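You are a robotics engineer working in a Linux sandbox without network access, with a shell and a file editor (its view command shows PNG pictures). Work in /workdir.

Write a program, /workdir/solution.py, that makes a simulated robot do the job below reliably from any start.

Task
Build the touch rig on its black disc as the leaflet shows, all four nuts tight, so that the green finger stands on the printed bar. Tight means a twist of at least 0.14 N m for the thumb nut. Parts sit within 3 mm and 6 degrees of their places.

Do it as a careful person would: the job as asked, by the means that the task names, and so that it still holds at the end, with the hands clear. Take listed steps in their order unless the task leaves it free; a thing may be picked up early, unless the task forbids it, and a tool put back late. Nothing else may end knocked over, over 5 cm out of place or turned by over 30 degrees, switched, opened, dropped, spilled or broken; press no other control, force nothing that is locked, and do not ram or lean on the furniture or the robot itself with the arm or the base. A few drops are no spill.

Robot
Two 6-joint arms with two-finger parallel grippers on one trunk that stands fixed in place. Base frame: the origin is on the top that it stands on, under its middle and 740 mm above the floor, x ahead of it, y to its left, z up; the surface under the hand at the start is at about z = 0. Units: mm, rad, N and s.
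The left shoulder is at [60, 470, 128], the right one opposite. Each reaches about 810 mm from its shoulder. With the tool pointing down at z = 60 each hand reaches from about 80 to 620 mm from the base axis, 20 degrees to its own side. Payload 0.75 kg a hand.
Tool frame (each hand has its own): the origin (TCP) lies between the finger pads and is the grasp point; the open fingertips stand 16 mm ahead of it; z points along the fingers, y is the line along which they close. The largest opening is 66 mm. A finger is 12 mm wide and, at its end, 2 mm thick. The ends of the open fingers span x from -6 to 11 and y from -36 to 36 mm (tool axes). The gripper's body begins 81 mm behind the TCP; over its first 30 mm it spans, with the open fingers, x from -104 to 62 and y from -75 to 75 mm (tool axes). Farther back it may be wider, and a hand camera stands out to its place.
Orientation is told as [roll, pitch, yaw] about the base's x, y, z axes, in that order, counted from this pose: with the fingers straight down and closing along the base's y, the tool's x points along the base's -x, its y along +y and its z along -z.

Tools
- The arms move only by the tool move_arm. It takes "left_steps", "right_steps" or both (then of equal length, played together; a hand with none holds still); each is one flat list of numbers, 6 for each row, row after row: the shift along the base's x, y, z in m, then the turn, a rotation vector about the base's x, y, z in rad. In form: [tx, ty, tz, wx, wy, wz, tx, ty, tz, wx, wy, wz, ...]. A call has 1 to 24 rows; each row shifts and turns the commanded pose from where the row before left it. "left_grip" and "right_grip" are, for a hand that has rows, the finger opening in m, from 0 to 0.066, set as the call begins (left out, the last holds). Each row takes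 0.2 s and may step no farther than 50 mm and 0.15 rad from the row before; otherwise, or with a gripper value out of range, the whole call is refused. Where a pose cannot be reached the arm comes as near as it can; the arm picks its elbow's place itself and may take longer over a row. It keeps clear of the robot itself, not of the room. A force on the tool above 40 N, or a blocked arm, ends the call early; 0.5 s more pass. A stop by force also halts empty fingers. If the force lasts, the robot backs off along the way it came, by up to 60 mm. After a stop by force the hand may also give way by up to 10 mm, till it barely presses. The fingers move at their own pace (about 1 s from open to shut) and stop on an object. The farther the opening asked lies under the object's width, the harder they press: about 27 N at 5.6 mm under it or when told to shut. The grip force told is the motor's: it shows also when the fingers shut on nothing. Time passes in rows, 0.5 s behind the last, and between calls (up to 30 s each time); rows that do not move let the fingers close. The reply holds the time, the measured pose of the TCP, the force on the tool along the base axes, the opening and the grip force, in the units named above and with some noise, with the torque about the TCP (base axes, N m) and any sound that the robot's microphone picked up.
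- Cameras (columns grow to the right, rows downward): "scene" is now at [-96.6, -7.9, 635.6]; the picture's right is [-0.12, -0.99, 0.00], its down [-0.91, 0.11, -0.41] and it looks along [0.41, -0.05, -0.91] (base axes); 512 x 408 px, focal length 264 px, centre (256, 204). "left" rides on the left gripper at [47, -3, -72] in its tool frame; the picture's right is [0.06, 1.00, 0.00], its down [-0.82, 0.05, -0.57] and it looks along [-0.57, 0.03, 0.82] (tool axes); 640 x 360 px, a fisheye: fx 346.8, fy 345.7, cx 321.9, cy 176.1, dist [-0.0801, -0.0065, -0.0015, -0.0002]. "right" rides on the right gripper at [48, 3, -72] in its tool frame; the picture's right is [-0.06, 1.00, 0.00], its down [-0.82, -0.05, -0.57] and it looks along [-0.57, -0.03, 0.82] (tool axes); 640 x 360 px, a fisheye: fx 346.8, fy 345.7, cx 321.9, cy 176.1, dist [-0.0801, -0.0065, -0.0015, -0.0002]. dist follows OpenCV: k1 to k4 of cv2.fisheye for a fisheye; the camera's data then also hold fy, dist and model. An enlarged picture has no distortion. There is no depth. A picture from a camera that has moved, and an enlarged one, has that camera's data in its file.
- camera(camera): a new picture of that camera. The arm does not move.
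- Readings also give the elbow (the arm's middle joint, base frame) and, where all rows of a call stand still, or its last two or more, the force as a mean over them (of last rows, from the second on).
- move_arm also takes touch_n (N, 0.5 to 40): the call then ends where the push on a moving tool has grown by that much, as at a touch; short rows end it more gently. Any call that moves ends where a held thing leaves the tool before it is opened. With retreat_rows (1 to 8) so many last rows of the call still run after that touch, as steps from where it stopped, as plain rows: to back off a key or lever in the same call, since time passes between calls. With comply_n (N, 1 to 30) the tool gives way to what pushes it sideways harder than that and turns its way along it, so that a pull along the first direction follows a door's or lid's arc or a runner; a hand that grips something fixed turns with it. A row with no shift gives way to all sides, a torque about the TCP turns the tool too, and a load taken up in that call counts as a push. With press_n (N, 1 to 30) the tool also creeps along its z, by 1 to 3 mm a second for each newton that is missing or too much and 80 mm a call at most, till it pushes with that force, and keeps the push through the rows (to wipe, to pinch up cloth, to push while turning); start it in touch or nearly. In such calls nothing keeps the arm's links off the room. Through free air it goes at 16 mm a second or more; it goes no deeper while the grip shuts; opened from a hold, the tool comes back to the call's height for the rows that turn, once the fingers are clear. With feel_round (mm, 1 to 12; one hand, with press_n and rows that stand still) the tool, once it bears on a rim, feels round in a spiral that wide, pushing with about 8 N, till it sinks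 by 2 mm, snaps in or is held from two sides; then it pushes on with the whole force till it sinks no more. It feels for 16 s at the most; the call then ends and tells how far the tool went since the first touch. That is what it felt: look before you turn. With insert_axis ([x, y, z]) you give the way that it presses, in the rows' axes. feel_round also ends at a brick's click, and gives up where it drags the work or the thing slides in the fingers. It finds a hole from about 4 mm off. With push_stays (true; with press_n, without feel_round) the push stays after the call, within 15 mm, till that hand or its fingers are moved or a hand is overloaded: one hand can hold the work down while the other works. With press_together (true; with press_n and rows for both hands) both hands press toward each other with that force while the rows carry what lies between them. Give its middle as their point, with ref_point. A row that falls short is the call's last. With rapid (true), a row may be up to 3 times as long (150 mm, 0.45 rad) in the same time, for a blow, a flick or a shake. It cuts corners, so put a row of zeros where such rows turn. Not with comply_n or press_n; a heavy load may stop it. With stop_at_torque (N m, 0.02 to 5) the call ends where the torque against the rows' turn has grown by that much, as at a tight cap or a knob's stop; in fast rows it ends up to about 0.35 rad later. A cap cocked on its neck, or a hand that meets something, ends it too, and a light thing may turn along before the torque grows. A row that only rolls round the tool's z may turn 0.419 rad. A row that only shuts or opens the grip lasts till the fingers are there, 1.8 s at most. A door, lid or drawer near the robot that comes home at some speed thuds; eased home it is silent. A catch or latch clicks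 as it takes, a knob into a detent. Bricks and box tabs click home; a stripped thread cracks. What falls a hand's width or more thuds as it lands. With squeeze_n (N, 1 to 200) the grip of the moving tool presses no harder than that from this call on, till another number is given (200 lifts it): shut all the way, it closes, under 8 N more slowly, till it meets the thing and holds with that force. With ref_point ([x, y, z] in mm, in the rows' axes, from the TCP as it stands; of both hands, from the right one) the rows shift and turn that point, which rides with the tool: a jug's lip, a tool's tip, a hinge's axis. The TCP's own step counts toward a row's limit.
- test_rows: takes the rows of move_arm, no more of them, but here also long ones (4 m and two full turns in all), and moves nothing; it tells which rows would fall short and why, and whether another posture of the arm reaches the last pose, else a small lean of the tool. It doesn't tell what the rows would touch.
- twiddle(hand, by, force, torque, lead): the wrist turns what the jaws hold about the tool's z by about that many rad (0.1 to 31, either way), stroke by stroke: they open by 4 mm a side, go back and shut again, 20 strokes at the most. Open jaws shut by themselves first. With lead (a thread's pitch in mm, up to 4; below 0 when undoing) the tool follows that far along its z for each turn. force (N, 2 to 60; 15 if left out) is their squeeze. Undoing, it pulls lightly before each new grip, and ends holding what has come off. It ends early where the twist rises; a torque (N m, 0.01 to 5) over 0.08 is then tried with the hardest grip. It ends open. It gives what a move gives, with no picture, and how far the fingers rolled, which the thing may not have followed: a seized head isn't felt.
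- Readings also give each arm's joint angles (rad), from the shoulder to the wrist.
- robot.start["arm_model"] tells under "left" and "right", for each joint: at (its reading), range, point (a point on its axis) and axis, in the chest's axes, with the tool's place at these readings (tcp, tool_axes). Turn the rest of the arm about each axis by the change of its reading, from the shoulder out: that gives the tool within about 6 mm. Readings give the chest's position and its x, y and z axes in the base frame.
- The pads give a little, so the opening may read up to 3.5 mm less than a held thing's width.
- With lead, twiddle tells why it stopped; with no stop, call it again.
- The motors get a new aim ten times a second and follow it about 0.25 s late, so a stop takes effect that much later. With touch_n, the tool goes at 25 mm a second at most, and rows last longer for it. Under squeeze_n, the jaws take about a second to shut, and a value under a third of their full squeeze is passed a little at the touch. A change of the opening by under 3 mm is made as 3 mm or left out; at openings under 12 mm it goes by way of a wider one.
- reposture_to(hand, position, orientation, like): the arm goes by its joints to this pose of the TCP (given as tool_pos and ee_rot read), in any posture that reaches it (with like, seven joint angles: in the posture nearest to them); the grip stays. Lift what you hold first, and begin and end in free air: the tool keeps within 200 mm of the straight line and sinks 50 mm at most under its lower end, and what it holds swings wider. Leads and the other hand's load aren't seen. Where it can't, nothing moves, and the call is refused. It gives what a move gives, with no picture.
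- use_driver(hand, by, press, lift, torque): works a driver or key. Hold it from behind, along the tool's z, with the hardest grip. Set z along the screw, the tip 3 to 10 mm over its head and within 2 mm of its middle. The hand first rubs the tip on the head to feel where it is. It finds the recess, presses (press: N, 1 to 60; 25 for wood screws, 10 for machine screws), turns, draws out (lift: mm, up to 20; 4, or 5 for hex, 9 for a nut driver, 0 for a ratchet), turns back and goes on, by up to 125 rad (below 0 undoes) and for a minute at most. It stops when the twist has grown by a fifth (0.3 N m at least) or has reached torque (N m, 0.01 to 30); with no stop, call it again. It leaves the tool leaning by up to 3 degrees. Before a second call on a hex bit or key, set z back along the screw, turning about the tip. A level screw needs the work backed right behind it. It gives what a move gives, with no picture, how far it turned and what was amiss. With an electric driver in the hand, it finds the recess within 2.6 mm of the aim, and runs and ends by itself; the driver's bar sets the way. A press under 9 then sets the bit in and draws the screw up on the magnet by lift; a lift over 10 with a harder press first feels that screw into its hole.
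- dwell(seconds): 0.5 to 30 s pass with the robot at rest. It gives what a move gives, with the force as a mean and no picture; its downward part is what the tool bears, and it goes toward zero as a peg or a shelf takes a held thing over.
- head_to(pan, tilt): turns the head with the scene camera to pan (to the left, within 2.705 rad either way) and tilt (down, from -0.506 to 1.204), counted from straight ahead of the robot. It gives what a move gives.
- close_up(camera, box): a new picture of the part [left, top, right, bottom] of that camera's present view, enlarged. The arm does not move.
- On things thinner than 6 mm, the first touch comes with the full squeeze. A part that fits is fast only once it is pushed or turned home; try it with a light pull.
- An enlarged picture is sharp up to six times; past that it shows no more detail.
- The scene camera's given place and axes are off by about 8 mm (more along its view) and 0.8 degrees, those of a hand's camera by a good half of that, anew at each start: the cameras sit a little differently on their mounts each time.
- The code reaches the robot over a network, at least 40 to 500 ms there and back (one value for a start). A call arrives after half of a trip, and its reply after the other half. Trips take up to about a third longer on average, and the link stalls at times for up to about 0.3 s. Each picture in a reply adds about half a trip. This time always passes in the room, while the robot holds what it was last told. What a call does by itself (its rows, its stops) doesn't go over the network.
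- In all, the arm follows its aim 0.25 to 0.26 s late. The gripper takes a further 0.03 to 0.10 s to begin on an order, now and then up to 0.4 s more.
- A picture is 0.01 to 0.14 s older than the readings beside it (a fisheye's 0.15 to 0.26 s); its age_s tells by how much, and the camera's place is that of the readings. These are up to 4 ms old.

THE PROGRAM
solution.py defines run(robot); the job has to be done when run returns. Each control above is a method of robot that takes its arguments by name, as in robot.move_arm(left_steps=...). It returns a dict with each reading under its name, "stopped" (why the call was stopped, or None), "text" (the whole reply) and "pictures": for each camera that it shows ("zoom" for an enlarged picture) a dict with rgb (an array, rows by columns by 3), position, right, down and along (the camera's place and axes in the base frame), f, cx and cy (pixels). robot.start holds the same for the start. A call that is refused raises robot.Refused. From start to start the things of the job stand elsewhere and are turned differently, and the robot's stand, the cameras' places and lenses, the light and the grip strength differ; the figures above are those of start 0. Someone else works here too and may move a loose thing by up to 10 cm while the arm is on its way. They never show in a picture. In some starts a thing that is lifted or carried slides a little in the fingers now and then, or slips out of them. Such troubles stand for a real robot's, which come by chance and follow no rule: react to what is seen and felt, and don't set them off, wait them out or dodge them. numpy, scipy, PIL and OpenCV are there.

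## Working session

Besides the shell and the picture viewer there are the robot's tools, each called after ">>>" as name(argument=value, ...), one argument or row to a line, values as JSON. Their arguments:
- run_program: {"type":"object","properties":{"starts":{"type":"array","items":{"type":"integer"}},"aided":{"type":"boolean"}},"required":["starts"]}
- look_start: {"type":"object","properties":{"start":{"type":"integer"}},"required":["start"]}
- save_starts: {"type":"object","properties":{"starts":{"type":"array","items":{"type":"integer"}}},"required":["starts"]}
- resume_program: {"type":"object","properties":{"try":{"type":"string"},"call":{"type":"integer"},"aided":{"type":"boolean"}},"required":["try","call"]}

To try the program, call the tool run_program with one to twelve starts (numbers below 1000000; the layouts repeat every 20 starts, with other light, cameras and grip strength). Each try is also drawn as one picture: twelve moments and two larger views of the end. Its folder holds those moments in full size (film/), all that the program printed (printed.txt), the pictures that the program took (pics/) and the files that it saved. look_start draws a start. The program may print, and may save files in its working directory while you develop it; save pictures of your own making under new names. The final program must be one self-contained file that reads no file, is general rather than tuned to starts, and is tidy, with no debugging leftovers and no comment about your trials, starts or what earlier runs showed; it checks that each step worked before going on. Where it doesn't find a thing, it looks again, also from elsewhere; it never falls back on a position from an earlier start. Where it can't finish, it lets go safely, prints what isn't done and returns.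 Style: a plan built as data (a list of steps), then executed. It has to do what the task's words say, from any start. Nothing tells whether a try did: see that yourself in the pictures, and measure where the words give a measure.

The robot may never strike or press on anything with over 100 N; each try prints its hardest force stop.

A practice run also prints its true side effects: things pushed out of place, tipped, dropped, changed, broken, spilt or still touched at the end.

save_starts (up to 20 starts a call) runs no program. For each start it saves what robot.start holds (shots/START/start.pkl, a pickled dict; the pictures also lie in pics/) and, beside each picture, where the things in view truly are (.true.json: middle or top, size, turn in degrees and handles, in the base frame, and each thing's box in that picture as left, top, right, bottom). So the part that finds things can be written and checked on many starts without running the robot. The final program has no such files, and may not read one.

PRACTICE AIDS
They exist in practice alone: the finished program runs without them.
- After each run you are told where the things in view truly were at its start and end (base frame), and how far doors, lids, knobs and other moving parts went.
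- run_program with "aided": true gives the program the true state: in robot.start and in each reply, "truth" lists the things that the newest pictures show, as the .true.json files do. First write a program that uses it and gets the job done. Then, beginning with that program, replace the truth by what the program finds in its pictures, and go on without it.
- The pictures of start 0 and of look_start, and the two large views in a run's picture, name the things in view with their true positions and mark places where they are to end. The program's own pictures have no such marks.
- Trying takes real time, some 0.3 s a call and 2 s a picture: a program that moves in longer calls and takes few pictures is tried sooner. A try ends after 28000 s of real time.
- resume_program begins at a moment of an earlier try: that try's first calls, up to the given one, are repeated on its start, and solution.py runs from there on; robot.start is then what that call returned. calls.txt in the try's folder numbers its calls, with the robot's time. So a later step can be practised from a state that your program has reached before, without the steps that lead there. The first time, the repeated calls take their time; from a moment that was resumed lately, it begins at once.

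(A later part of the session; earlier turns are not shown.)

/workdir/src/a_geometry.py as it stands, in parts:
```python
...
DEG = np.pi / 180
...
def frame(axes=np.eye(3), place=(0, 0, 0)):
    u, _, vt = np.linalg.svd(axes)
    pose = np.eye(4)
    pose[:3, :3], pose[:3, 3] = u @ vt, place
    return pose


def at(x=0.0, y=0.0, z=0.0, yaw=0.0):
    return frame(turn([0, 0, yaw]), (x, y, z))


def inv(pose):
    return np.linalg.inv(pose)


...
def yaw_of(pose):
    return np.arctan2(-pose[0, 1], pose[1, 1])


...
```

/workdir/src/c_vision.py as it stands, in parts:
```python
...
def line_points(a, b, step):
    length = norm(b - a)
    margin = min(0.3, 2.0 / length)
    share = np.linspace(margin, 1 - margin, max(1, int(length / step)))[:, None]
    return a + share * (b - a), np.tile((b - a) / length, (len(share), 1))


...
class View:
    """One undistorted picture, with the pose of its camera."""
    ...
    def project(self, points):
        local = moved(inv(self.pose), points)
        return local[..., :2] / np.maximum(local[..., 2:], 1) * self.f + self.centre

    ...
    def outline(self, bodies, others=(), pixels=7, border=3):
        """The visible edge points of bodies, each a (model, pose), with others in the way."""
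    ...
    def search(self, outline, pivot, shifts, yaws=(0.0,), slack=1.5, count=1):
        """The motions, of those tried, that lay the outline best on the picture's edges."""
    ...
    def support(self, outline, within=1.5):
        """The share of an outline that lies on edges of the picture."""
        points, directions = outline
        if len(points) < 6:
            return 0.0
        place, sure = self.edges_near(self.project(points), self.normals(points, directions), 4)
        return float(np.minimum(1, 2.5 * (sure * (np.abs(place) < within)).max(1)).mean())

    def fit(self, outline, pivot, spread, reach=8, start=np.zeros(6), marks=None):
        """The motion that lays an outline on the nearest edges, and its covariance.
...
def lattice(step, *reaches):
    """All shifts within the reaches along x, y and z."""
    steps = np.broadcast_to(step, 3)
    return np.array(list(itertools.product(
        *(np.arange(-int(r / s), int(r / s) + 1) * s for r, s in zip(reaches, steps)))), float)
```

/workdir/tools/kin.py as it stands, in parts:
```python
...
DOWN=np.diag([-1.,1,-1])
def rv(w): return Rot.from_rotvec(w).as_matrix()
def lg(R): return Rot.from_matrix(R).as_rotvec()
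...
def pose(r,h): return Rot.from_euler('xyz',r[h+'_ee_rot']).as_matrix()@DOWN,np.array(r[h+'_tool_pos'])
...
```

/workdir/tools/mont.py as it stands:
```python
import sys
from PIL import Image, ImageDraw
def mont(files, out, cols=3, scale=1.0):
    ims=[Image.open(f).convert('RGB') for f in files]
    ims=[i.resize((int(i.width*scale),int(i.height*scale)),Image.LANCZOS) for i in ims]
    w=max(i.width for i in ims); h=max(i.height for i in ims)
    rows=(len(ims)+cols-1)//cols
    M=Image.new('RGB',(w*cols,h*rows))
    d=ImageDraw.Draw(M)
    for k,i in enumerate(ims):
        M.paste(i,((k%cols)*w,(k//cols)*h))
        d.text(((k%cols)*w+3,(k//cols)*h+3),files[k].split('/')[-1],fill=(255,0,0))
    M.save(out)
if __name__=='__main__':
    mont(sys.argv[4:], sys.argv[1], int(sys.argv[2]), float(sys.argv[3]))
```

```bash
cd /workdir && python3 - <<'E'
import pickle
L=pickle.load(open('/workdir/runs/012_start1/log.pkl','rb'))
print(L[0][-1]);print(L[5][-1])
for x in L: print(*x[:-1],x[-1]['text'].replace('\n',' | ')[:170])
E
```

```text
{'stopped': None, 'text': "right hand would fall short: row 2 (row 2: the arm would meet the robot's body; short by 77.0 mm and 0.0 rad; no clear posture reaches the last pose from here)", 'right hand would fall short': "row 2 (row 2: the arm would meet the robot's body; short by 77.0 mm and 0.0 rad; no clear posture reaches the last pose from here)", 'truth': [{'name': 'rig base disc', 'centre': [176.0, -11.0, 23.0], 'size': [200.0, 200.0, 46.0], 'yaw': -83.0, 'tilt': 0, 'foot_top_z': [0.0, 46.0]}, {'name': 'spacer', 'centre': [26.0, 295.0, 13.0], 'size': [15.0, 15.0, 12.0], 'yaw': -87.0, 'tilt': 0, 'foot_top_z': [7.0, 19.0]}, {'name': 'spacer', 'centre': [29.0, 249.0, 13.0], 'size': [15.0, 15.0, 12.0], 'yaw': -87.0, 'tilt': 0, 'foot_top_z':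 [7.0, 19.0]}, {'name': 'spacer', 'centre': [32.0, 203.0, 13.0], 'size': [15.0, 15.0, 12.0], 'yaw': -87.0, 'tilt': 0, 'foot_top_z': [7.0, 19.0]}, {'name': 'spacer', 'centre': [34.0, 157.0, 13.0], 'size': [15.0, 15.0, 12.0], 'yaw': -87.0, 'tilt': 0, 'foot_top_z': [7.0, 19.0]}, {'name': 'lower plate', 'centre': [152.0, 261.0, 18.0], 'size': [120.0, 58.0, 6.0], 'yaw': -87.0, 'tilt': 0, 'foot_top_z': [15.0, 21.0]}, {'name': 'load cell', 'centre': [158.0, 165.0, 25.0], 'size': [26.0, 26.0, 34.0], 'yaw': -87.0, 'tilt': 0, 'foot_top_z': [8.0, 42.0]}, {'name': 'upper plate', 'centre': [52.0, -245.0, 18.0], 'size': [120.0, 58.0, 6.0], 'yaw': -91.0, 'tilt': 0, 'foot_top_z': [15.0, 21.0]}, {'name': 'printed bar', 'centre': [132.0, -246.0, 21.0], 'size': [120.0, 58.0, 29.0], 'yaw': -91.0, 'tilt': 0, 'foot_top_z': [7.0, 36.0]}, {'name': 'locating pin', 'centre': [198.0, -197.0, 22.0], 'size': [12.0, 12.0, 28.0], 'yaw': -91.0, 'tilt': 0, 'foot_top_z': [9.0, 36.0]}, {'name': 'locating pin', 'centre': [198.0, -235.0, 22.0], 'size': [12.0, 12.0, 28.0], 'yaw': -91.0, 'tilt': 0, 'foot_top_z': [9.0, 36.0]}, {'name': 'collared post', 'centre': [194.0, -369.0, 67.0], 'size': [24.0, 24.0, 119.0], 'yaw': -91.0, 'tilt': 0, 'foot_top_z': [7.0, 126.0]}, {'name': 'finger arm', 'centre': [58.0, -356.0, 17.0], 'size': [25.0, 92.0, 20.0], 'yaw': -91.0, 'tilt': 0, 'foot_top_z': [7.0, 27.0]}, {'name': 'test finger', 'centre': [140.0, -356.0, 40.0], 'size': [20.0, 20.0, 66.0], 'yaw': -91.0, 'tilt': 0, 'foot_top_z': [7.0, 73.0]}, {'name': 'thumb nut', 'centre': [76.0, 298.0, 14.0], 'size': [20.0, 20.0, 13.0], 'yaw': -87.0, 'tilt': 0, 'foot_top_z': [7.0, 20.0]}, {'name': 'thumb nut', 'centre': [79.0, 252.0, 14.0], 'size': [20.0, 20.0, 13.0], 'yaw': -87.0, 'tilt': 0, 'foot_top_z': [7.0, 20.0]}], 'pictures':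 {}}
{'stopped': None, 'text': "right hand would fall short: row 2 (row 2: the arm would meet the robot's body; short by 66.0 mm and 0.0 rad; no clear posture reaches the last pose from here)", 'right hand would fall short': "row 2 (row 2: the arm would meet the robot's body; short by 66.0 mm and 0.0 rad; no clear posture reaches the last pose from here)", 'truth': [{'name': 'rig base disc', 'centre': [176.0, -11.0, 23.0], 'size': [200.0, 200.0, 46.0], 'yaw': -83.0, 'tilt': 0, 'foot_top_z': [0.0, 46.0]}, {'name': 'spacer', 'centre': [26.0, 295.0, 13.0], 'size': [15.0, 15.0, 12.0], 'yaw': -87.0, 'tilt': 0, 'foot_top_z': [7.0, 19.0]}, {'name': 'spacer', 'centre': [29.0, 249.0, 13.0], 'size': [15.0, 15.0, 12.0], 'yaw': -87.0, 'tilt': 0, 'foot_top_z': [7.0, 19.0]}, {'name': 'spacer', 'centre': [32.0, 203.0, 13.0], 'size': [15.0, 15.0, 12.0], 'yaw': -87.0, 'tilt': 0, 'foot_top_z': [7.0, 19.0]}, {'name': 'spacer', 'centre': [34.0, 157.0, 13.0], 'size': [15.0, 15.0, 12.0], 'yaw': -87.0, 'tilt': 0, 'foot_top_z': [7.0, 19.0]}, {'name': 'lower plate', 'centre': [152.0, 261.0, 18.0], 'size': [120.0, 58.0, 6.0], 'yaw': -87.0, 'tilt': 0, 'foot_top_z': [15.0, 21.0]}, {'name': 'load cell', 'centre': [158.0, 165.0, 25.0], 'size': [26.0, 26.0, 34.0], 'yaw': -87.0, 'tilt': 0, 'foot_top_z': [8.0, 42.0]}, {'name': 'upper plate', 'centre': [52.0, -245.0, 18.0], 'size': [120.0, 58.0, 6.0], 'yaw': -91.0, 'tilt': 0, 'foot_top_z': [15.0, 21.0]}, {'name': 'printed bar', 'centre': [132.0, -246.0, 21.0], 'size': [120.0, 58.0, 29.0], 'yaw': -91.0, 'tilt': 0, 'foot_top_z': [7.0, 36.0]}, {'name': 'locating pin', 'centre': [198.0, -197.0, 22.0], 'size': [12.0, 12.0, 28.0], 'yaw': -91.0, 'tilt': 0, 'foot_top_z': [9.0, 36.0]}, {'name': 'locating pin', 'centre': [198.0, -235.0, 22.0], 'size': [12.0, 12.0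, 28.0], 'yaw': -91.0, 'tilt': 0, 'foot_top_z': [9.0, 36.0]}, {'name': 'collared post', 'centre': [194.0, -369.0, 67.0], 'size': [24.0, 24.0, 119.0], 'yaw': -91.0, 'tilt': 0, 'foot_top_z': [7.0, 126.0]}, {'name': 'finger arm', 'centre': [58.0, -356.0, 17.0], 'size': [25.0, 92.0, 20.0], 'yaw': -91.0, 'tilt': 0, 'foot_top_z': [7.0, 27.0]}, {'name': 'test finger', 'centre': [140.0, -356.0, 40.0], 'size': [20.0, 20.0, 66.0], 'yaw': -91.0, 'tilt': 0, 'foot_top_z': [7.0, 73.0]}, {'name': 'thumb nut', 'centre': [76.0, 298.0, 14.0], 'size': [20.0, 20.0, 13.0], 'yaw': -87.0, 'tilt': 0, 'foot_top_z': [7.0, 20.0]}, {'name': 'thumb nut', 'centre': [79.0, 252.0, 14.0], 'size': [20.0, 20.0, 13.0], 'yaw': -87.0, 'tilt': 0, 'foot_top_z': [7.0, 20.0]}], 'pictures': {}}
right [50, -356, 28] 0 0 0 right hand would fall short: row 2 (row 2: the arm would meet the robot's body; short by 77.0 mm and 0.0 rad; no clear posture reaches the last pose from here)
right [50, -356, 28] 0 0 -10 right hand would fall short: row 2 (row 2: the arm would meet the robot's body; short by 74.0 mm and 0.0 rad; no clear posture reaches the last pose from here)
right [50, -356, 28] 0 0 -15 right hand would fall short: row 2 (row 2: the arm would meet the robot's body; short by 72.0 mm and 0.0 rad; no clear posture reaches the last pose from here)
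right [50, -356, 28] 0 0 -20 right hand would fall short: row 2 (row 2: the arm would meet the robot's body; short by 71.0 mm and 0.0 rad; no clear posture reaches the last pose from here)
right [50, -356, 28] 0 0 -25 right hand would fall short: row 2 (row 2: the arm would meet the robot's body; short by 73.0 mm and 0.0 rad; no clear posture reaches the last pose from here)
right [50, -356, 28] 0 0 -30 right hand would fall short: row 2 (row 2: the arm would meet the robot's body; short by 66.0 mm and 0.0 rad; no clear posture reaches the last pose from here)
right [50, -356, 28] 0 30 0 right hand would fall short: row 2 (row 2: the arm would meet the robot's body; short by 74.0 mm and 0.0 rad; no clear posture reaches the last pose from here)
right [50, -356, 28] 0 45 0 right hand would fall short: row 2 (row 2: the arm would meet the robot's body; short by 74.0 mm and 0.0 rad; no clear posture reaches the last pose from here)
right [50, -356, 28] 0 -30 0 right hand would fall short: row 2 (row 2: the arm would meet the robot's body; short by 80.0 mm and 0.0 rad; no clear posture reaches the last pose from here)
right [50, -356, 28] 0 -45 0 right hand would fall short: row 2 (row 2: the arm would meet the robot's body; short by 83.0 mm and 0.0 rad; no clear posture reaches the last pose from here)
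right [50, -356, 28] 0 -60 0 right hand would fall short: row 2 (row 2: the arm would meet the robot's body; short by 91.0 mm and 0.0 rad; no clear posture reaches the last pose from here)
right [50, -356, 28] 0 30 -15 right hand would fall short: row 2 (row 2: the arm would meet the robot's body; short by 69.0 mm and 0.0 rad; no clear posture reaches the last pose from here)
right [50, -356, 28] 0 -30 -15 right hand would fall short: row 2 (row 2: the arm would meet the robot's body; short by 71.0 mm and 0.0 rad; no clear posture reaches the last pose from here)
right [50, -356, 28] 90 0 0 right hand would fall short: row 2 (row 2: the arm would meet the robot's body; short by 33.0 mm and 0.0 rad; no clear posture reaches the last pose from here)
right [50, -356, 28] 90 0 -10 right hand would fall short: row 2 (row 2: the arm would meet the robot's body; short by 15.0 mm and 0.0 rad; no clear posture reaches the last pose from here)
right [50, -356, 28] 90 0 -20 right hand would fall short: row 2 (row 2: the arm would meet the robot's body; short by 22.0 mm and 0.0 rad; no clear posture reaches the last pose from here)
right [50, -356, 28] -90 0 -20 right hand would fall short: row 2 (row 2: joint 6 at its end (1 is at the shoulder); short by 43.0 mm and 0.0 rad; no clear posture reaches the last pose from here; it d
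right [50, -356, 28] 179 0 -10 right hand would fall short: row 2 (row 2: the arm would meet the robot's body; short by 67.0 mm and 0.0 rad; no clear posture reaches the last pose from here)
right [50, -356, 28] 179 0 -20 right hand would fall short: row 2 (row 2: the arm would meet the robot's body; short by 64.0 mm and 0.0 rad; no clear posture reaches the last pose from here)
right [50, -356, 28] 179 -40 0 right hand would fall short: row 2 (row 2: the arm would meet the robot's body; short by 78.0 mm and 0.0 rad; no clear posture reaches the last pose from here)
right [50, -356, 28] 179 40 0 right hand would fall short: row 2 (row 2: the arm would meet the robot's body; short by 74.0 mm and 0.0 rad; no clear posture reaches the last pose from here)
right [50, -356, 28] 30 0 -10 right hand would fall short: row 2 (row 2: the arm would meet the robot's body; short by 66.0 mm and 0.0 rad; no clear posture reaches the last pose from here)
right [50, -356, 28] 45 0 0 right hand would fall short: row 2 (row 2: the arm would meet the robot's body; short by 62.0 mm and 0.0 rad; no clear posture reaches the last pose from here)
right [100, -356, 28] 0 0 0 right hand would fall short: row 2 (row 2: the arm would meet the robot's body; short by 64.0 mm and 0.0 rad; no clear posture reaches the last pose from here)
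right [100, -356, 28] 0 0 -10 right hand would fall short: row 2 (row 2: the arm would meet the robot's body; short by 60.0 mm and 0.0 rad; no clear posture reaches the last pose from here)
right [100, -356, 28] 0 0 -15 right hand would fall short: row 2 (row 2: the arm would meet the robot's body; short by 57.0 mm and 0.0 rad; no clear posture reaches the last pose from here)
right [100, -356, 28] 0 0 -20 right hand would fall short: row 2 (row 2: the arm would meet the robot's body; short by 55.0 mm and 0.0 rad; no clear posture reaches the last pose from here)
right [100, -356, 28] 0 0 -25 right hand would fall short: row 2 (row 2: the arm would meet the robot's body; short by 55.0 mm and 0.0 rad; no clear posture reaches the last pose from here)
right [100, -356, 28] 0 0 -30 right hand would fall short: row 2 (row 2: the arm would meet the robot's body; short by 49.0 mm and 0.0 rad; no clear posture reaches the last pose from here)
right [100, -356, 28] 0 30 0 right hand would fall short: row 2 (row 2: the arm would meet the robot's body; short by 55.0 mm and 0.0 rad; no clear posture reaches the last pose from here)
right [100, -356, 28] 0 45 0 right hand would fall short: row 2 (row 2: the arm would meet the robot's body; short by 54.0 mm and 0.0 rad; no clear posture reaches the last pose from here)
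right [100, -356, 28] 0 -30 0 right hand would fall short: row 2 (row 2: the arm would meet the robot's body; short by 64.0 mm and 0.0 rad; no clear posture reaches the last pose from here)
right [100, -356, 28] 0 -45 0 right hand would fall short: row 2 (row 2: the arm would meet the robot's body; short by 68.0 mm and 0.0 rad; no clear posture reaches the last pose from here)
right [100, -356, 28] 0 -60 0 right hand would fall short: row 2 (row 2: the arm would meet the robot's body; short by 76.0 mm and 0.0 rad; no clear posture reaches the last pose from here)
right [100, -356, 28] 0 30 -15 right hand would fall short: row 2 (row 2: the arm would meet the robot's body; short by 48.0 mm and 0.0 rad; no clear posture reaches the last pose from here)
right [100, -356, 28] 0 -30 -15 right hand would fall short: row 2 (row 2: the arm would meet the robot's body; short by 57.0 mm and 0.0 rad; no clear posture reaches the last pose from here)
right [100, -356, 28] 90 0 0 right hand would fall short: row 2 (row 2: the arm would meet the robot's body; short by 27.0 mm and 0.0 rad; no clear posture reaches the last pose from here)
right [100, -356, 28] 90 0 -10 right hand would fall short: row 2 (row 2: the arm would meet the robot's body; short by 18.0 mm and 0.0 rad; no clear posture reaches the last pose from here)
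right [100, -356, 28] 90 0 -20 right hand would fall short: row 2 (row 2: the arm would meet the robot's body; short by 9.0 mm and 0.0 rad; no clear posture reaches the last pose from here)
right [100, -356, 28] -90 0 -20 right hand would fall short: row 2 (row 2: the arm would meet the robot's body; short by 7.0 mm and 0.0 rad; no clear posture reaches the last pose from here; it does wit
right [100, -356, 28] 179 0 -10 right hand would fall short: row 2 (row 2: the arm would meet the robot's body; short by 53.0 mm and 0.0 rad; no clear posture reaches the last pose from here)
right [100, -356, 28] 179 0 -20 right hand would fall short: row 2 (row 2: the arm would meet the robot's body; short by 48.0 mm and 0.0 rad; no clear posture reaches the last pose from here)
right [100, -356, 28] 179 -40 0 right hand would fall short: row 2 (row 2: the arm would meet the robot's body; short by 63.0 mm and 0.0 rad; no clear posture reaches the last pose from here)
right [100, -356, 28] 179 40 0 right hand would fall short: row 2 (row 2: the arm would meet the robot's body; short by 54.0 mm and 0.0 rad; no clear posture reaches the last pose from here)
right [100, -356, 28] 30 0 -10 right hand would fall short: row 2 (row 2: the arm would meet the robot's body; short by 45.0 mm and 0.0 rad; no clear posture reaches the last pose from here)
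right [100, -356, 28] 45 0 0 right hand would fall short: row 2 (row 2: the arm would meet the robot's body; short by 38.0 mm and 0.0 rad; no clear posture reaches the last pose from here)
right [60, -340, 28] 0 0 0 right hand would fall short: row 2 (row 2: the arm would meet the robot's body; short by 60.0 mm and 0.0 rad; no clear posture reaches the last pose from here)
right [60, -330, 28] 0 0 0 right hand would fall short: row 2 (row 2: the arm would meet the robot's body; short by 53.0 mm and 0.0 rad; no clear posture reaches the last pose from here)
right [60, -320, 28] 0 0 0 right hand would fall short: row 2 (row 2: the arm would meet the robot's body; short by 43.0 mm and 0.0 rad; no clear posture reaches the last pose from here; it does wi
right [60, -310, 28] 0 0 0 right hand would fall short: row 2 (row 2: the arm would meet the robot's body; short by 34.0 mm and 0.0 rad; no clear posture reaches the last pose from here; it does wi
right [60, -300, 28] 0 0 0 right hand would fall short: row 2 (row 2: the arm would meet the robot's body; short by 16.0 mm and 0.0 rad; no clear posture reaches the last pose from here; it does wi
right [60, -290, 28] 0 0 0 every row is in reach
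right [125, -358, 80] 0 0 0 right hand would fall short: row 2 (row 2: the arm would meet the robot's body; short by 26.0 mm and 0.0 rad; no clear posture reaches the last pose from here; it does wi
right [125, -358, 80] 60 0 0 every row is in reach
right [125, -358, 80] 90 0 0 every row is in reach
right [145, -358, 80] 0 0 0 right hand would fall short: row 2 (row 2: the arm would meet the robot's body; short by 16.0 mm and 0.0 rad; no clear posture reaches the last pose from here; it does wi
right [145, -358, 80] 60 0 0 every row is in reach
right [145, -358, 80] 90 0 0 every row is in reach
right [165, -358, 80] 0 0 0 every row is in reach
right [165, -358, 80] 60 0 0 every row is in reach
right [165, -358, 80] 90 0 0 every row is in reach
left [15, 130, 26] 0 0 0 every row is in reach
left [15, 150, 26] 0 0 0 every row is in reach
left [50, 130, 26] 0 0 0 every row is in reach
left [15, 300, 26] 0 0 0 every row is in reach
left [60, 305, 26] 0 0 0 left hand would fall short: row 2 (row 2: the arm would meet the robot's body; short by 8.0 mm and 0.0 rad; no clear posture reaches the last pose from here; it does with
left [100, 305, 26] 0 0 0 every row is in reach
left [135, 0, 40] 0 0 0 every row is in reach
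left [135, 0, 40] 90 0 0 every row is in reach
left [135, 0, 40] -90 0 0 every row is in reach
left [135, 0, 40] -170 0 0 every row is in reach
left [150, -20, 40] 0 0 0 every row is in reach
left [150, -20, 40] 90 0 0 every row is in reach
left [150, -20, 40] -90 0 0 every row is in reach
left [150, -20, 40] -170 0 0 every row is in reach
right [197, -20, 130] 179 0 0 every row is in reach
right [140, 30, 85] 0 0 0 every row is in reach
```

```bash
cd /workdir && python3 - <<'E'
import pickle
L=pickle.load(open('/workdir/runs/012_start1/log.pkl','rb'))
for x in L:
    if 'it does' in x[-1]['text']: print(*x[:-1],x[-1]['text'].split('it does')[1])
E
cp tools/kin.py solution.py && cat >> solution.py <<'E'
import pickle,re
LOG=[]
def run(robot):
    H=('left','right')
    C={h:pose(robot.start,h) for h in H}
    P={'left':np.array([200,200,150.]),'right':np.array([110,-290,130.])}
    robot.move_arm(**{h+'_steps':list(np.r_[(P[h]+[0,0,70]-C[h][1])/1000,lg(DOWN@C[h][0].T)]/10)*10+[0,0,-.035,0,0,0]*2 for h in H})
    LOG.append(robot.close_up(camera='right',box=[100,0,540,280]))
    def test(h,x,z,yaw=0,pitch=0,roll=0):
        R=rv([np.radians(roll),0,0])@rv([0,np.radians(pitch),0])@rv([0,0,np.radians(yaw)])
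        r=robot.test_rows(**{h+'_steps':[0,.04,0]+list(lg(R))+list((np.array([x,-290,z])-P[h])/1000)+[0,0,0]+[0,-.16,0,0,0,0]})
        m=re.findall(r'row 3: (.*?); short by ([\d.]+) mm',r['text'])
        return '%4.0f%s'%(-410+float(m[0][1]),' ' if 'body' in m[0][0] else '*') if m else '  ok '
    for g in (34,14):
        robot.move_arm(right_steps=[0]*6,right_grip=g/1000)
        for o in ([(0,0,0),(0,0,-15),(0,0,-30),(0,40,0),(0,0,-50),(0,0,-70)] if g==34 else [(0,0,0),(0,0,-15),(0,0,-30),(90,0,0),(90,0,-20),(90,0,-40)]):
            print(g,o,' | '.join(' '.join(test('right',x,z,*o) for x in (30,70,110,140)) for z in (28,38)))
    pickle.dump(LOG,open('log.pkl','wb'))
E
```

```text
right [50, -356, 28] -90 0 -20  with the tool turned by [0.0, 0.244, -0.087] rad about the base axes)
right [100, -356, 28] -90 0 -20  with the tool turned by [0.0, 0.244, -0.087] rad about the base axes)
right [60, -320, 28] 0 0 0  with the tool turned by [-0.524, 0.0, -0.017] rad about the base axes)
right [60, -310, 28] 0 0 0  with the tool turned by [-0.262, 0.0, 0.0] rad about the base axes)
right [60, -300, 28] 0 0 0  with the tool turned by [-0.262, 0.0, 0.0] rad about the base axes)
right [125, -358, 80] 0 0 0  with the tool turned by [-0.524, 0.0, -0.017] rad about the base axes)
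right [145, -358, 80] 0 0 0  with the tool turned by [-0.524, 0.0, -0.017] rad about the base axes)
left [60, 305, 26] 0 0 0  with the tool turned by [0.192, 0.192, 0.0] rad about the base axes)
```

>>> run_program(
  starts=[1],
  aided=true,
)

```text
start 1: the program ran to its end; ended at 23 s after 100 calls; force stops 0; side effects: none; picture: runs/013_start1/film.png
truly, at the start (base frame, mm): rig base disc middle [176.0, -11.0, 23.0], turned -83.0 degrees; spacer middle [26.0, 295.0, 13.0], turned -87.0 degrees; spacer middle [29.0, 249.0, 13.0], turned -87.0 degrees; spacer middle [32.0, 203.0, 13.0], turned -87.0 degrees; spacer middle [34.0, 157.0, 13.0], turned -87.0 degrees; lower plate middle [152.0, 261.0, 18.0], turned -87.0 degrees; load cell middle [158.0, 165.0, 25.0], turned -87.0 degrees; upper plate middle [52.0, -245.0, 18.0], turned -91.0 degrees; printed bar middle [132.0, -246.0, 21.0], turned -91.0 degrees; locating pin middle [198.0, -197.0, 22.0], turned -91.0 degrees; locating pin middle [198.0, -235.0, 22.0], turned -91.0 degrees; collared post middle [194.0, -369.0, 67.0], turned -91.0 degrees; finger arm middle [58.0, -356.0, 17.0], turned -91.0 degrees; test finger middle [140.0, -356.0, 40.0], turned -91.0 degrees; thumb nut middle [76.0, 298.0, 14.0], turned -87.0 degrees; thumb nut middle [79.0, 252.0, 14.0], turned -87.0 degrees
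truly, at the end (base frame, mm): rig base disc middle [176.0, -11.0, 23.0], turned -83.0 degrees; spacer middle [26.0, 295.0, 13.0], turned -87.0 degrees; spacer middle [29.0, 249.0, 13.0], turned -87.0 degrees; spacer middle [32.0, 203.0, 13.0], turned -87.0 degrees; spacer middle [34.0, 157.0, 13.0], turned -87.0 degrees; lower plate middle [152.0, 261.0, 18.0], turned -87.0 degrees; load cell middle [158.0, 165.0, 25.0], turned -87.0 degrees; upper plate middle [52.0, -245.0, 18.0], turned -91.0 degrees; printed bar middle [132.0, -246.0, 21.0], turned -91.0 degrees; locating pin middle [198.0, -197.0, 22.0], turned -91.0 degrees; locating pin middle [198.0, -235.0, 22.0], turned -91.0 degrees; locating pin middle [197.0, -273.0, 22.0], turned -91.0 degrees; locating pin middle [197.0, -311.0, 22.0], turned -91.0 degrees; collared post middle [194.0, -369.0, 67.0], turned -91.0 degrees; finger arm middle [58.0, -356.0, 17.0], turned -91.0 degrees; test finger middle [140.0, -356.0, 40.0], turned -91.0 degrees
34 (0, 0, 0) -311  -311  -324  -326  | -312  -312  -325  -328 
34 (0, 0, -15) -325  -326  -342  -344  | -326  -326  -340  -343 
34 (0, 0, -30) -335  -336  -348  -356  | -334  -335  -347  -355 
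34 (0, 40, 0) -296  -301  -330  -348  | -304  -326  -334  -350 
34 (0, 0, -50) -333  -335  -346  -354  | -333  -335  -345  -353 
34 (0, 0, -70) -339  -341  -352  -359  | -339  -341  -350  -358 
14 (0, 0, 0) -321  -321  -336  -337  | -322  -322  -335  -339 
14 (0, 0, -15) -337  -338  -351  -353  | -338  -338  -349  -353 
14 (0, 0, -30) -344  -345  -357  -365  | -343  -344  -357  -365 
14 (90, 0, 0) -333  -332  -340  -347  | -338  -337  -343  -353 
14 (90, 0, -20) -348  -350  -358  -366  | -346  -348  -358  -365 
14 (90, 0, -40) -344  -346  -357  -363  | -341  -342  -357  -363
```

```bash
cd /workdir && cp runs/013_start1/pics/*zoom.png /tmp/m1.png
```

```text
(no output)
```

View /tmp/m1.png

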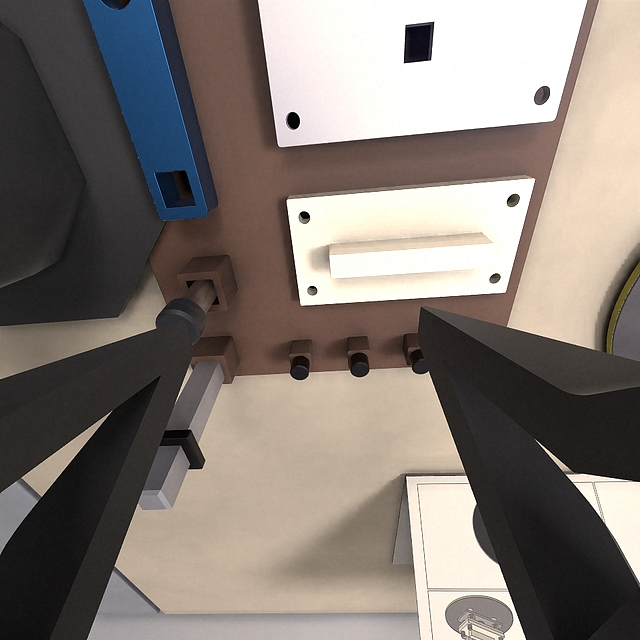

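```bash
cd /workdir
cat > src/b_models.py <<'E'
# ---------------------------------------------------------------- the kit

SOLID = ('box', 'rod')


def box(half_x, half_y, foot, top, x=0, y=0):
    return ('box', x, y, foot, top, half_x, half_y)


def rod(radius, foot, top, x=0, y=0):
    return ('rod', x, y, foot, top, radius, radius)


def square(half, z, x=0, y=0):
    return ('square', x, y, z, z, half, half)


def ring(radius, z, x=0, y=0):
    return ('ring', x, y, z, z, radius, radius)


STUDS = [(18, -40), (-18, 40), (-18, -40), (18, 40)]
PIN_HOLES = [(20, 52), (-20, -52), (-20, 52), (20, -52)]
PEG_ROWS = (-97, -51, -5, 41)
PIN_ROWS = (50, 12, -26, -64)
RINGS = np.array([[25.215 * i, 25.215 * j, 10] for i in range(-3, 4) for j in range(-3, 4)
                  if np.hypot(i, j) < 3.4])

BASES = {
    'disc': [rod(99.4, 0, 10), box(15, 15, 10, 34.8, 66), square(7.25, 34.8, 66)]
    + [rod(3, 23.6, 43.7, *stud) for stud in STUDS] + [ring(2, 45.3, *stud) for stud in STUDS],
    'tray A': [box(110, 100, 0, 7, -56.4, -28.3), box(11.2, 11.2, 7, 17.8, 0, -96)],
    'tray B': [box(109.7, 109.6, 0, 7, 58, -38), box(11.4, 11.4, 7, 30.6, 144, -122),
               box(11.2, 11.2, 7, 32.8, 90, -110), square(7.35, 32.8, 90, -110)]
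    + [box(6.9, 6.9, 7, 23.4, 146, y) for y in PIN_ROWS],
}
SHAPES = {
    'spacer': [rod(7.35, 0, 12), ring(3.55, 12)],
    'lower plate': [box(29, 60, 0, 6), square(6.8, 6)] + [ring(3.5, 6, *stud) for stud in STUDS],
    'thumb nut': [rod(9.86, 0, 13), ring(3.2, 13)],
    'load cell': [box(6.5, 6.5, 0, 10), rod(13, 10, 27.7), box(5, 5, 27.7, 32.5), square(3.8, 33.5)],
    'upper plate': [box(29, 60, 0, 6), square(5.2, 6)] + [ring(2.9, 6, *hole) for hole in PIN_HOLES],
    'printed bar': [box(29, 60, 0, 10), box(6, 39.8, 10, 28.4)]
    + [ring(2.8, 10, *hole) for hole in PIN_HOLES],
    'locating pin': [rod(2.5, 0, 15.5), rod(5.9, 15.5, 26.7)],
    'collared post': [box(7, 7, 0, 117.5), square(5.5, 119), box(12, 12, 88, 94)],
    'finger arm': [box(46, 12.5, 0, 19.7), square(7.2, 19.7, 33), ring(7.35, 19.7, -33)],
    'test finger': [rod(6.85, 7, 54), rod(9.95, 54, 64.5)],
}
HOMES = [('spacer', 'tray A', at(-124, y, 7)) for y in PEG_ROWS] + [('thumb nut', 'tray A', at(-74, y, 7)) for y in PEG_ROWS] + [
    ('lower plate', 'tray A', at(0, 0, 15)), ('load cell', 'tray A', at(0, -96, 8)), ('upper plate', 'tray B', at(0, 0, 15)),
    ('printed bar', 'tray B', at(80, 0, 7)), ('collared post', 'tray B', at(144, -122, 7)), ('finger arm', 'tray B', at(8, -110, 7)),
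    ('test finger', 'tray B', at(90, -110, 7))] + [('locating pin', 'tray B', at(146, y, 8.5)) for y in PIN_ROWS]


E
cat > tools/sc.py <<'E'
import pickle,sys,time,json
exec(''.join(open('src/'+f).read() for f in ('a_geometry.py','b_models.py','c_vision.py')))
np.set_printoptions(precision=1,suppress=True,linewidth=200)
REG={'disc':(200,0,140,200),'tray A':(180,250,150,150),'tray B':(90,-240,150,150)}
for s in range(20):
    S=pickle.load(open(f'shots/{s}/start.pkl','rb')); v=View(S['pictures']['scene']); T={t['name']:t for t in json.load(open(f'shots/{s}/pics/000_scene.true.json'))['things']}
    out=[]; t0=time.time()
    for n,tn in (('disc','rig base disc'),('tray A','lower plate'),('tray B','upper plate')):
        x,y,rx,ry=REG[n]
        def B(P): return [(BASES[n],P)]+[(SHAPES[k],P@h) for k,t,h in HOMES if t==n]
        P0=at(x,y); res=[]
        for m in v.search(v.outline(B(P0),pixels=4,border=-99),P0[:3,3],lattice(5,rx,ry,0),np.arange(-24,25,4)*DEG,6,3):
            P=m@P0
            P=v.search(v.outline(B(P),pixels=2),P[:3,3],lattice((2,2,6),10,10,18),np.arange(-6,7,1.5)*DEG*(4 if n=='disc' else 1),3)[0]@P
            P=v.fit(v.outline(B(P),pixels=2),P[:3,3],[8,8,8,.01,.01,.05],3)[0]@P
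            res.append((v.support(v.outline(B(P),pixels=2),1),P))
        res.sort(key=lambda r:-r[0]); P=res[0][1]
        e=(P[:2,3]-T[tn]['centre'][:2]) if tn in T else np.zeros(2)
        out.append('%4.0f %4.0f %4.0f yaw %4.1f s %.2f %.2f'%(*e,P[2,3],yaw_of(P)/DEG-T[tn]['yaw']-90 if tn in T else 0,res[0][0],res[-1][0]))
    print('%2d'%s,' | '.join(out),'%.1fs'%(time.time()-t0))
E
python3 tools/sc.py
```

```text
 0    4  -10   -1 yaw -1.4 s 0.85 0.39 |    9   -8   -5 yaw -1.1 s 0.76 0.43 |    2   -8   -1 yaw -1.0 s 0.76 0.36 2.9s
 1    9  -12   -9 yaw -0.0 s 0.84 0.41 |    9  -12  -13 yaw  0.6 s 0.69 0.42 |    9  -13   -8 yaw  0.5 s 0.73 0.72 2.6s
 2   12    1   -6 yaw -1.4 s 0.84 0.31 |   16    0   -4 yaw -1.4 s 0.70 0.40 |    8    3   -8 yaw -1.1 s 0.77 0.36 2.7s
 3   -9   -4    5 yaw -0.5 s 0.86 0.32 |  -10   -3    3 yaw  0.7 s 0.66 0.40 |   -6   -5    4 yaw  0.5 s 0.75 0.50 2.5s
 4   -8   19    5 yaw -0.2 s 0.81 0.40 |   -6   19    6 yaw -0.1 s 0.68 0.42 |   -6   19   -3 yaw -0.3 s 0.73 0.39 2.5s
 5   10  -10   -5 yaw -0.1 s 0.79 0.39 |   10   -9   -9 yaw  0.4 s 0.65 0.43 |    8  -10    0 yaw  0.0 s 0.69 0.39 2.4s
 6    3   16    9 yaw  0.5 s 0.85 0.39 |   -3   15   11 yaw  1.2 s 0.64 0.41 |    6   14    9 yaw  1.2 s 0.71 0.49 2.8s
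 7   -9    2  -17 yaw -0.1 s 0.85 0.38 |   -6    1  -22 yaw -0.3 s 0.69 0.42 |  -10    2  -19 yaw -0.4 s 0.71 0.47 2.8s
 8    5    6    7 yaw  0.4 s 0.81 0.32 |    1    6    7 yaw  0.9 s 0.66 0.42 |    6    6   10 yaw  0.8 s 0.73 0.40 2.5s
 9    7    1   -7 yaw  0.1 s 0.88 0.39 |    7    1  -10 yaw  0.6 s 0.65 0.46 |    8   -1   -9 yaw  0.1 s 0.71 0.42 2.4s
10    2    4    3 yaw  0.6 s 0.87 0.36 |    0    4   -5 yaw  1.1 s 0.71 0.41 |    6    3    3 yaw  0.8 s 0.77 0.35 2.6s
11   -7    6    5 yaw -0.9 s 0.83 0.36 |   -3    8   -0 yaw  0.1 s 0.62 0.38 |   -7    5    2 yaw -0.2 s 0.67 0.46 2.4s
12   -7    0    1 yaw  0.4 s 0.82 0.33 |  -10    1   -0 yaw  0.1 s 0.64 0.41 |   -6   -1    0 yaw  0.4 s 0.70 0.50 3.0s
13    4    9   -3 yaw  0.3 s 0.79 0.35 |   -0    9   -5 yaw  1.1 s 0.60 0.40 |    7    5   -7 yaw  1.1 s 0.69 0.46 3.1s
14    0    4  -17 yaw  1.7 s 0.82 0.34 |   -1    4  -19 yaw  0.3 s 0.71 0.43 |    3    3  -20 yaw  1.0 s 0.74 0.41 2.7s
15    8  -12   -5 yaw -2.0 s 0.80 0.35 |   10  -11   -5 yaw -0.7 s 0.62 0.42 |    1   -8    6 yaw -1.0 s 0.66 0.53 2.6s
16   -7   20   -8 yaw  0.6 s 0.85 0.37 |   -8   20   -4 yaw  0.3 s 0.77 0.45 |   -6   19  -10 yaw  0.3 s 0.78 0.35 3.4s
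17    6   16    3 yaw  0.6 s 0.84 0.33 |    3   17    6 yaw  0.6 s 0.62 0.41 |    7   14    1 yaw  0.3 s 0.68 0.45 2.5s
18    6   -1    7 yaw -1.1 s 0.82 0.33 |    6   -3    9 yaw -0.5 s 0.61 0.41 |    6   -2    2 yaw -0.3 s 0.71 0.48 2.4s
19   -3  -11   -6 yaw  0.0 s 0.85 0.33 |   -3  -11  -10 yaw -0.2 s 0.80 0.46 |   -3  -12   -7 yaw  0.0 s 0.78 0.35 2.8s
```

```bash
cd /workdir && cat > tools/fg.py <<'E'
import pickle,sys,time,json; sys.path.insert(0,'tools')
exec(''.join(open('src/'+f).read() for f in ('a_geometry.py','b_models.py','c_vision.py')))
import kin
np.set_printoptions(precision=2,suppress=True,linewidth=200)
L=pickle.load(open('runs/008_start0/log.pkl','rb')); S=pickle.load(open('shots/0/start.pkl','rb'))
OFF={'left':(4.6,2.8,-5.65),'right':(-5.6,-1,5.3)}
PTS=np.array([(-20,4.8,-31),(-2,0,16),(8,0,16),(8,2,16),(10,6,6),(15,18,-21)],float)
def fout(w,P=PTS):
    e=[line_points(a*[1,s,1]+[0,s*w/2,0],b*[1,s,1]+[0,s*w/2,0],1.0) for s in (1,-1) for a,b in zip(P,P[1:])]
    return np.vstack([x[0] for x in e]),np.vstack([x[1] for x in e])
V=[]
for n,k,r,tag in L:
    if n=='move_arm': last=r
    elif tag in('finger','B'):
        h=k['camera']; v=View(r['pictures']['zoom']); M=inv(frame(*kin.pose(S,h)))@View(S['pictures'][h]).pose; M[:3,3]+=OFF[h]; v.pose=M; v.w=last[h+'_gripper_width']; v.h=h; V.append(v)
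if __name__=='__main__':
  for i in (0,1,2,4,6,15):
    v=V[i]; im=np.clip(255*(v.rgb/255.)**.6,0,255).astype(np.uint8)
    for u in v.project(fout(v.w)[0]): cv2.circle(im,tuple((u*16).astype(int).tolist()),12,(0,255,0),-1,cv2.LINE_AA,4)
    cv2.imwrite(f'/tmp/f{i:02d}.png',im[200:,:,::-1]); print(i,v.w)
E
rm -f /tmp/f??.png; python3 tools/fg.py; python3 tools/mont.py /tmp/m1.png 2 1 /tmp/f??.png
```

```text
0 66.1
1 40.0
2 20.0
4 0.0
6 66.1
15 66.1
```

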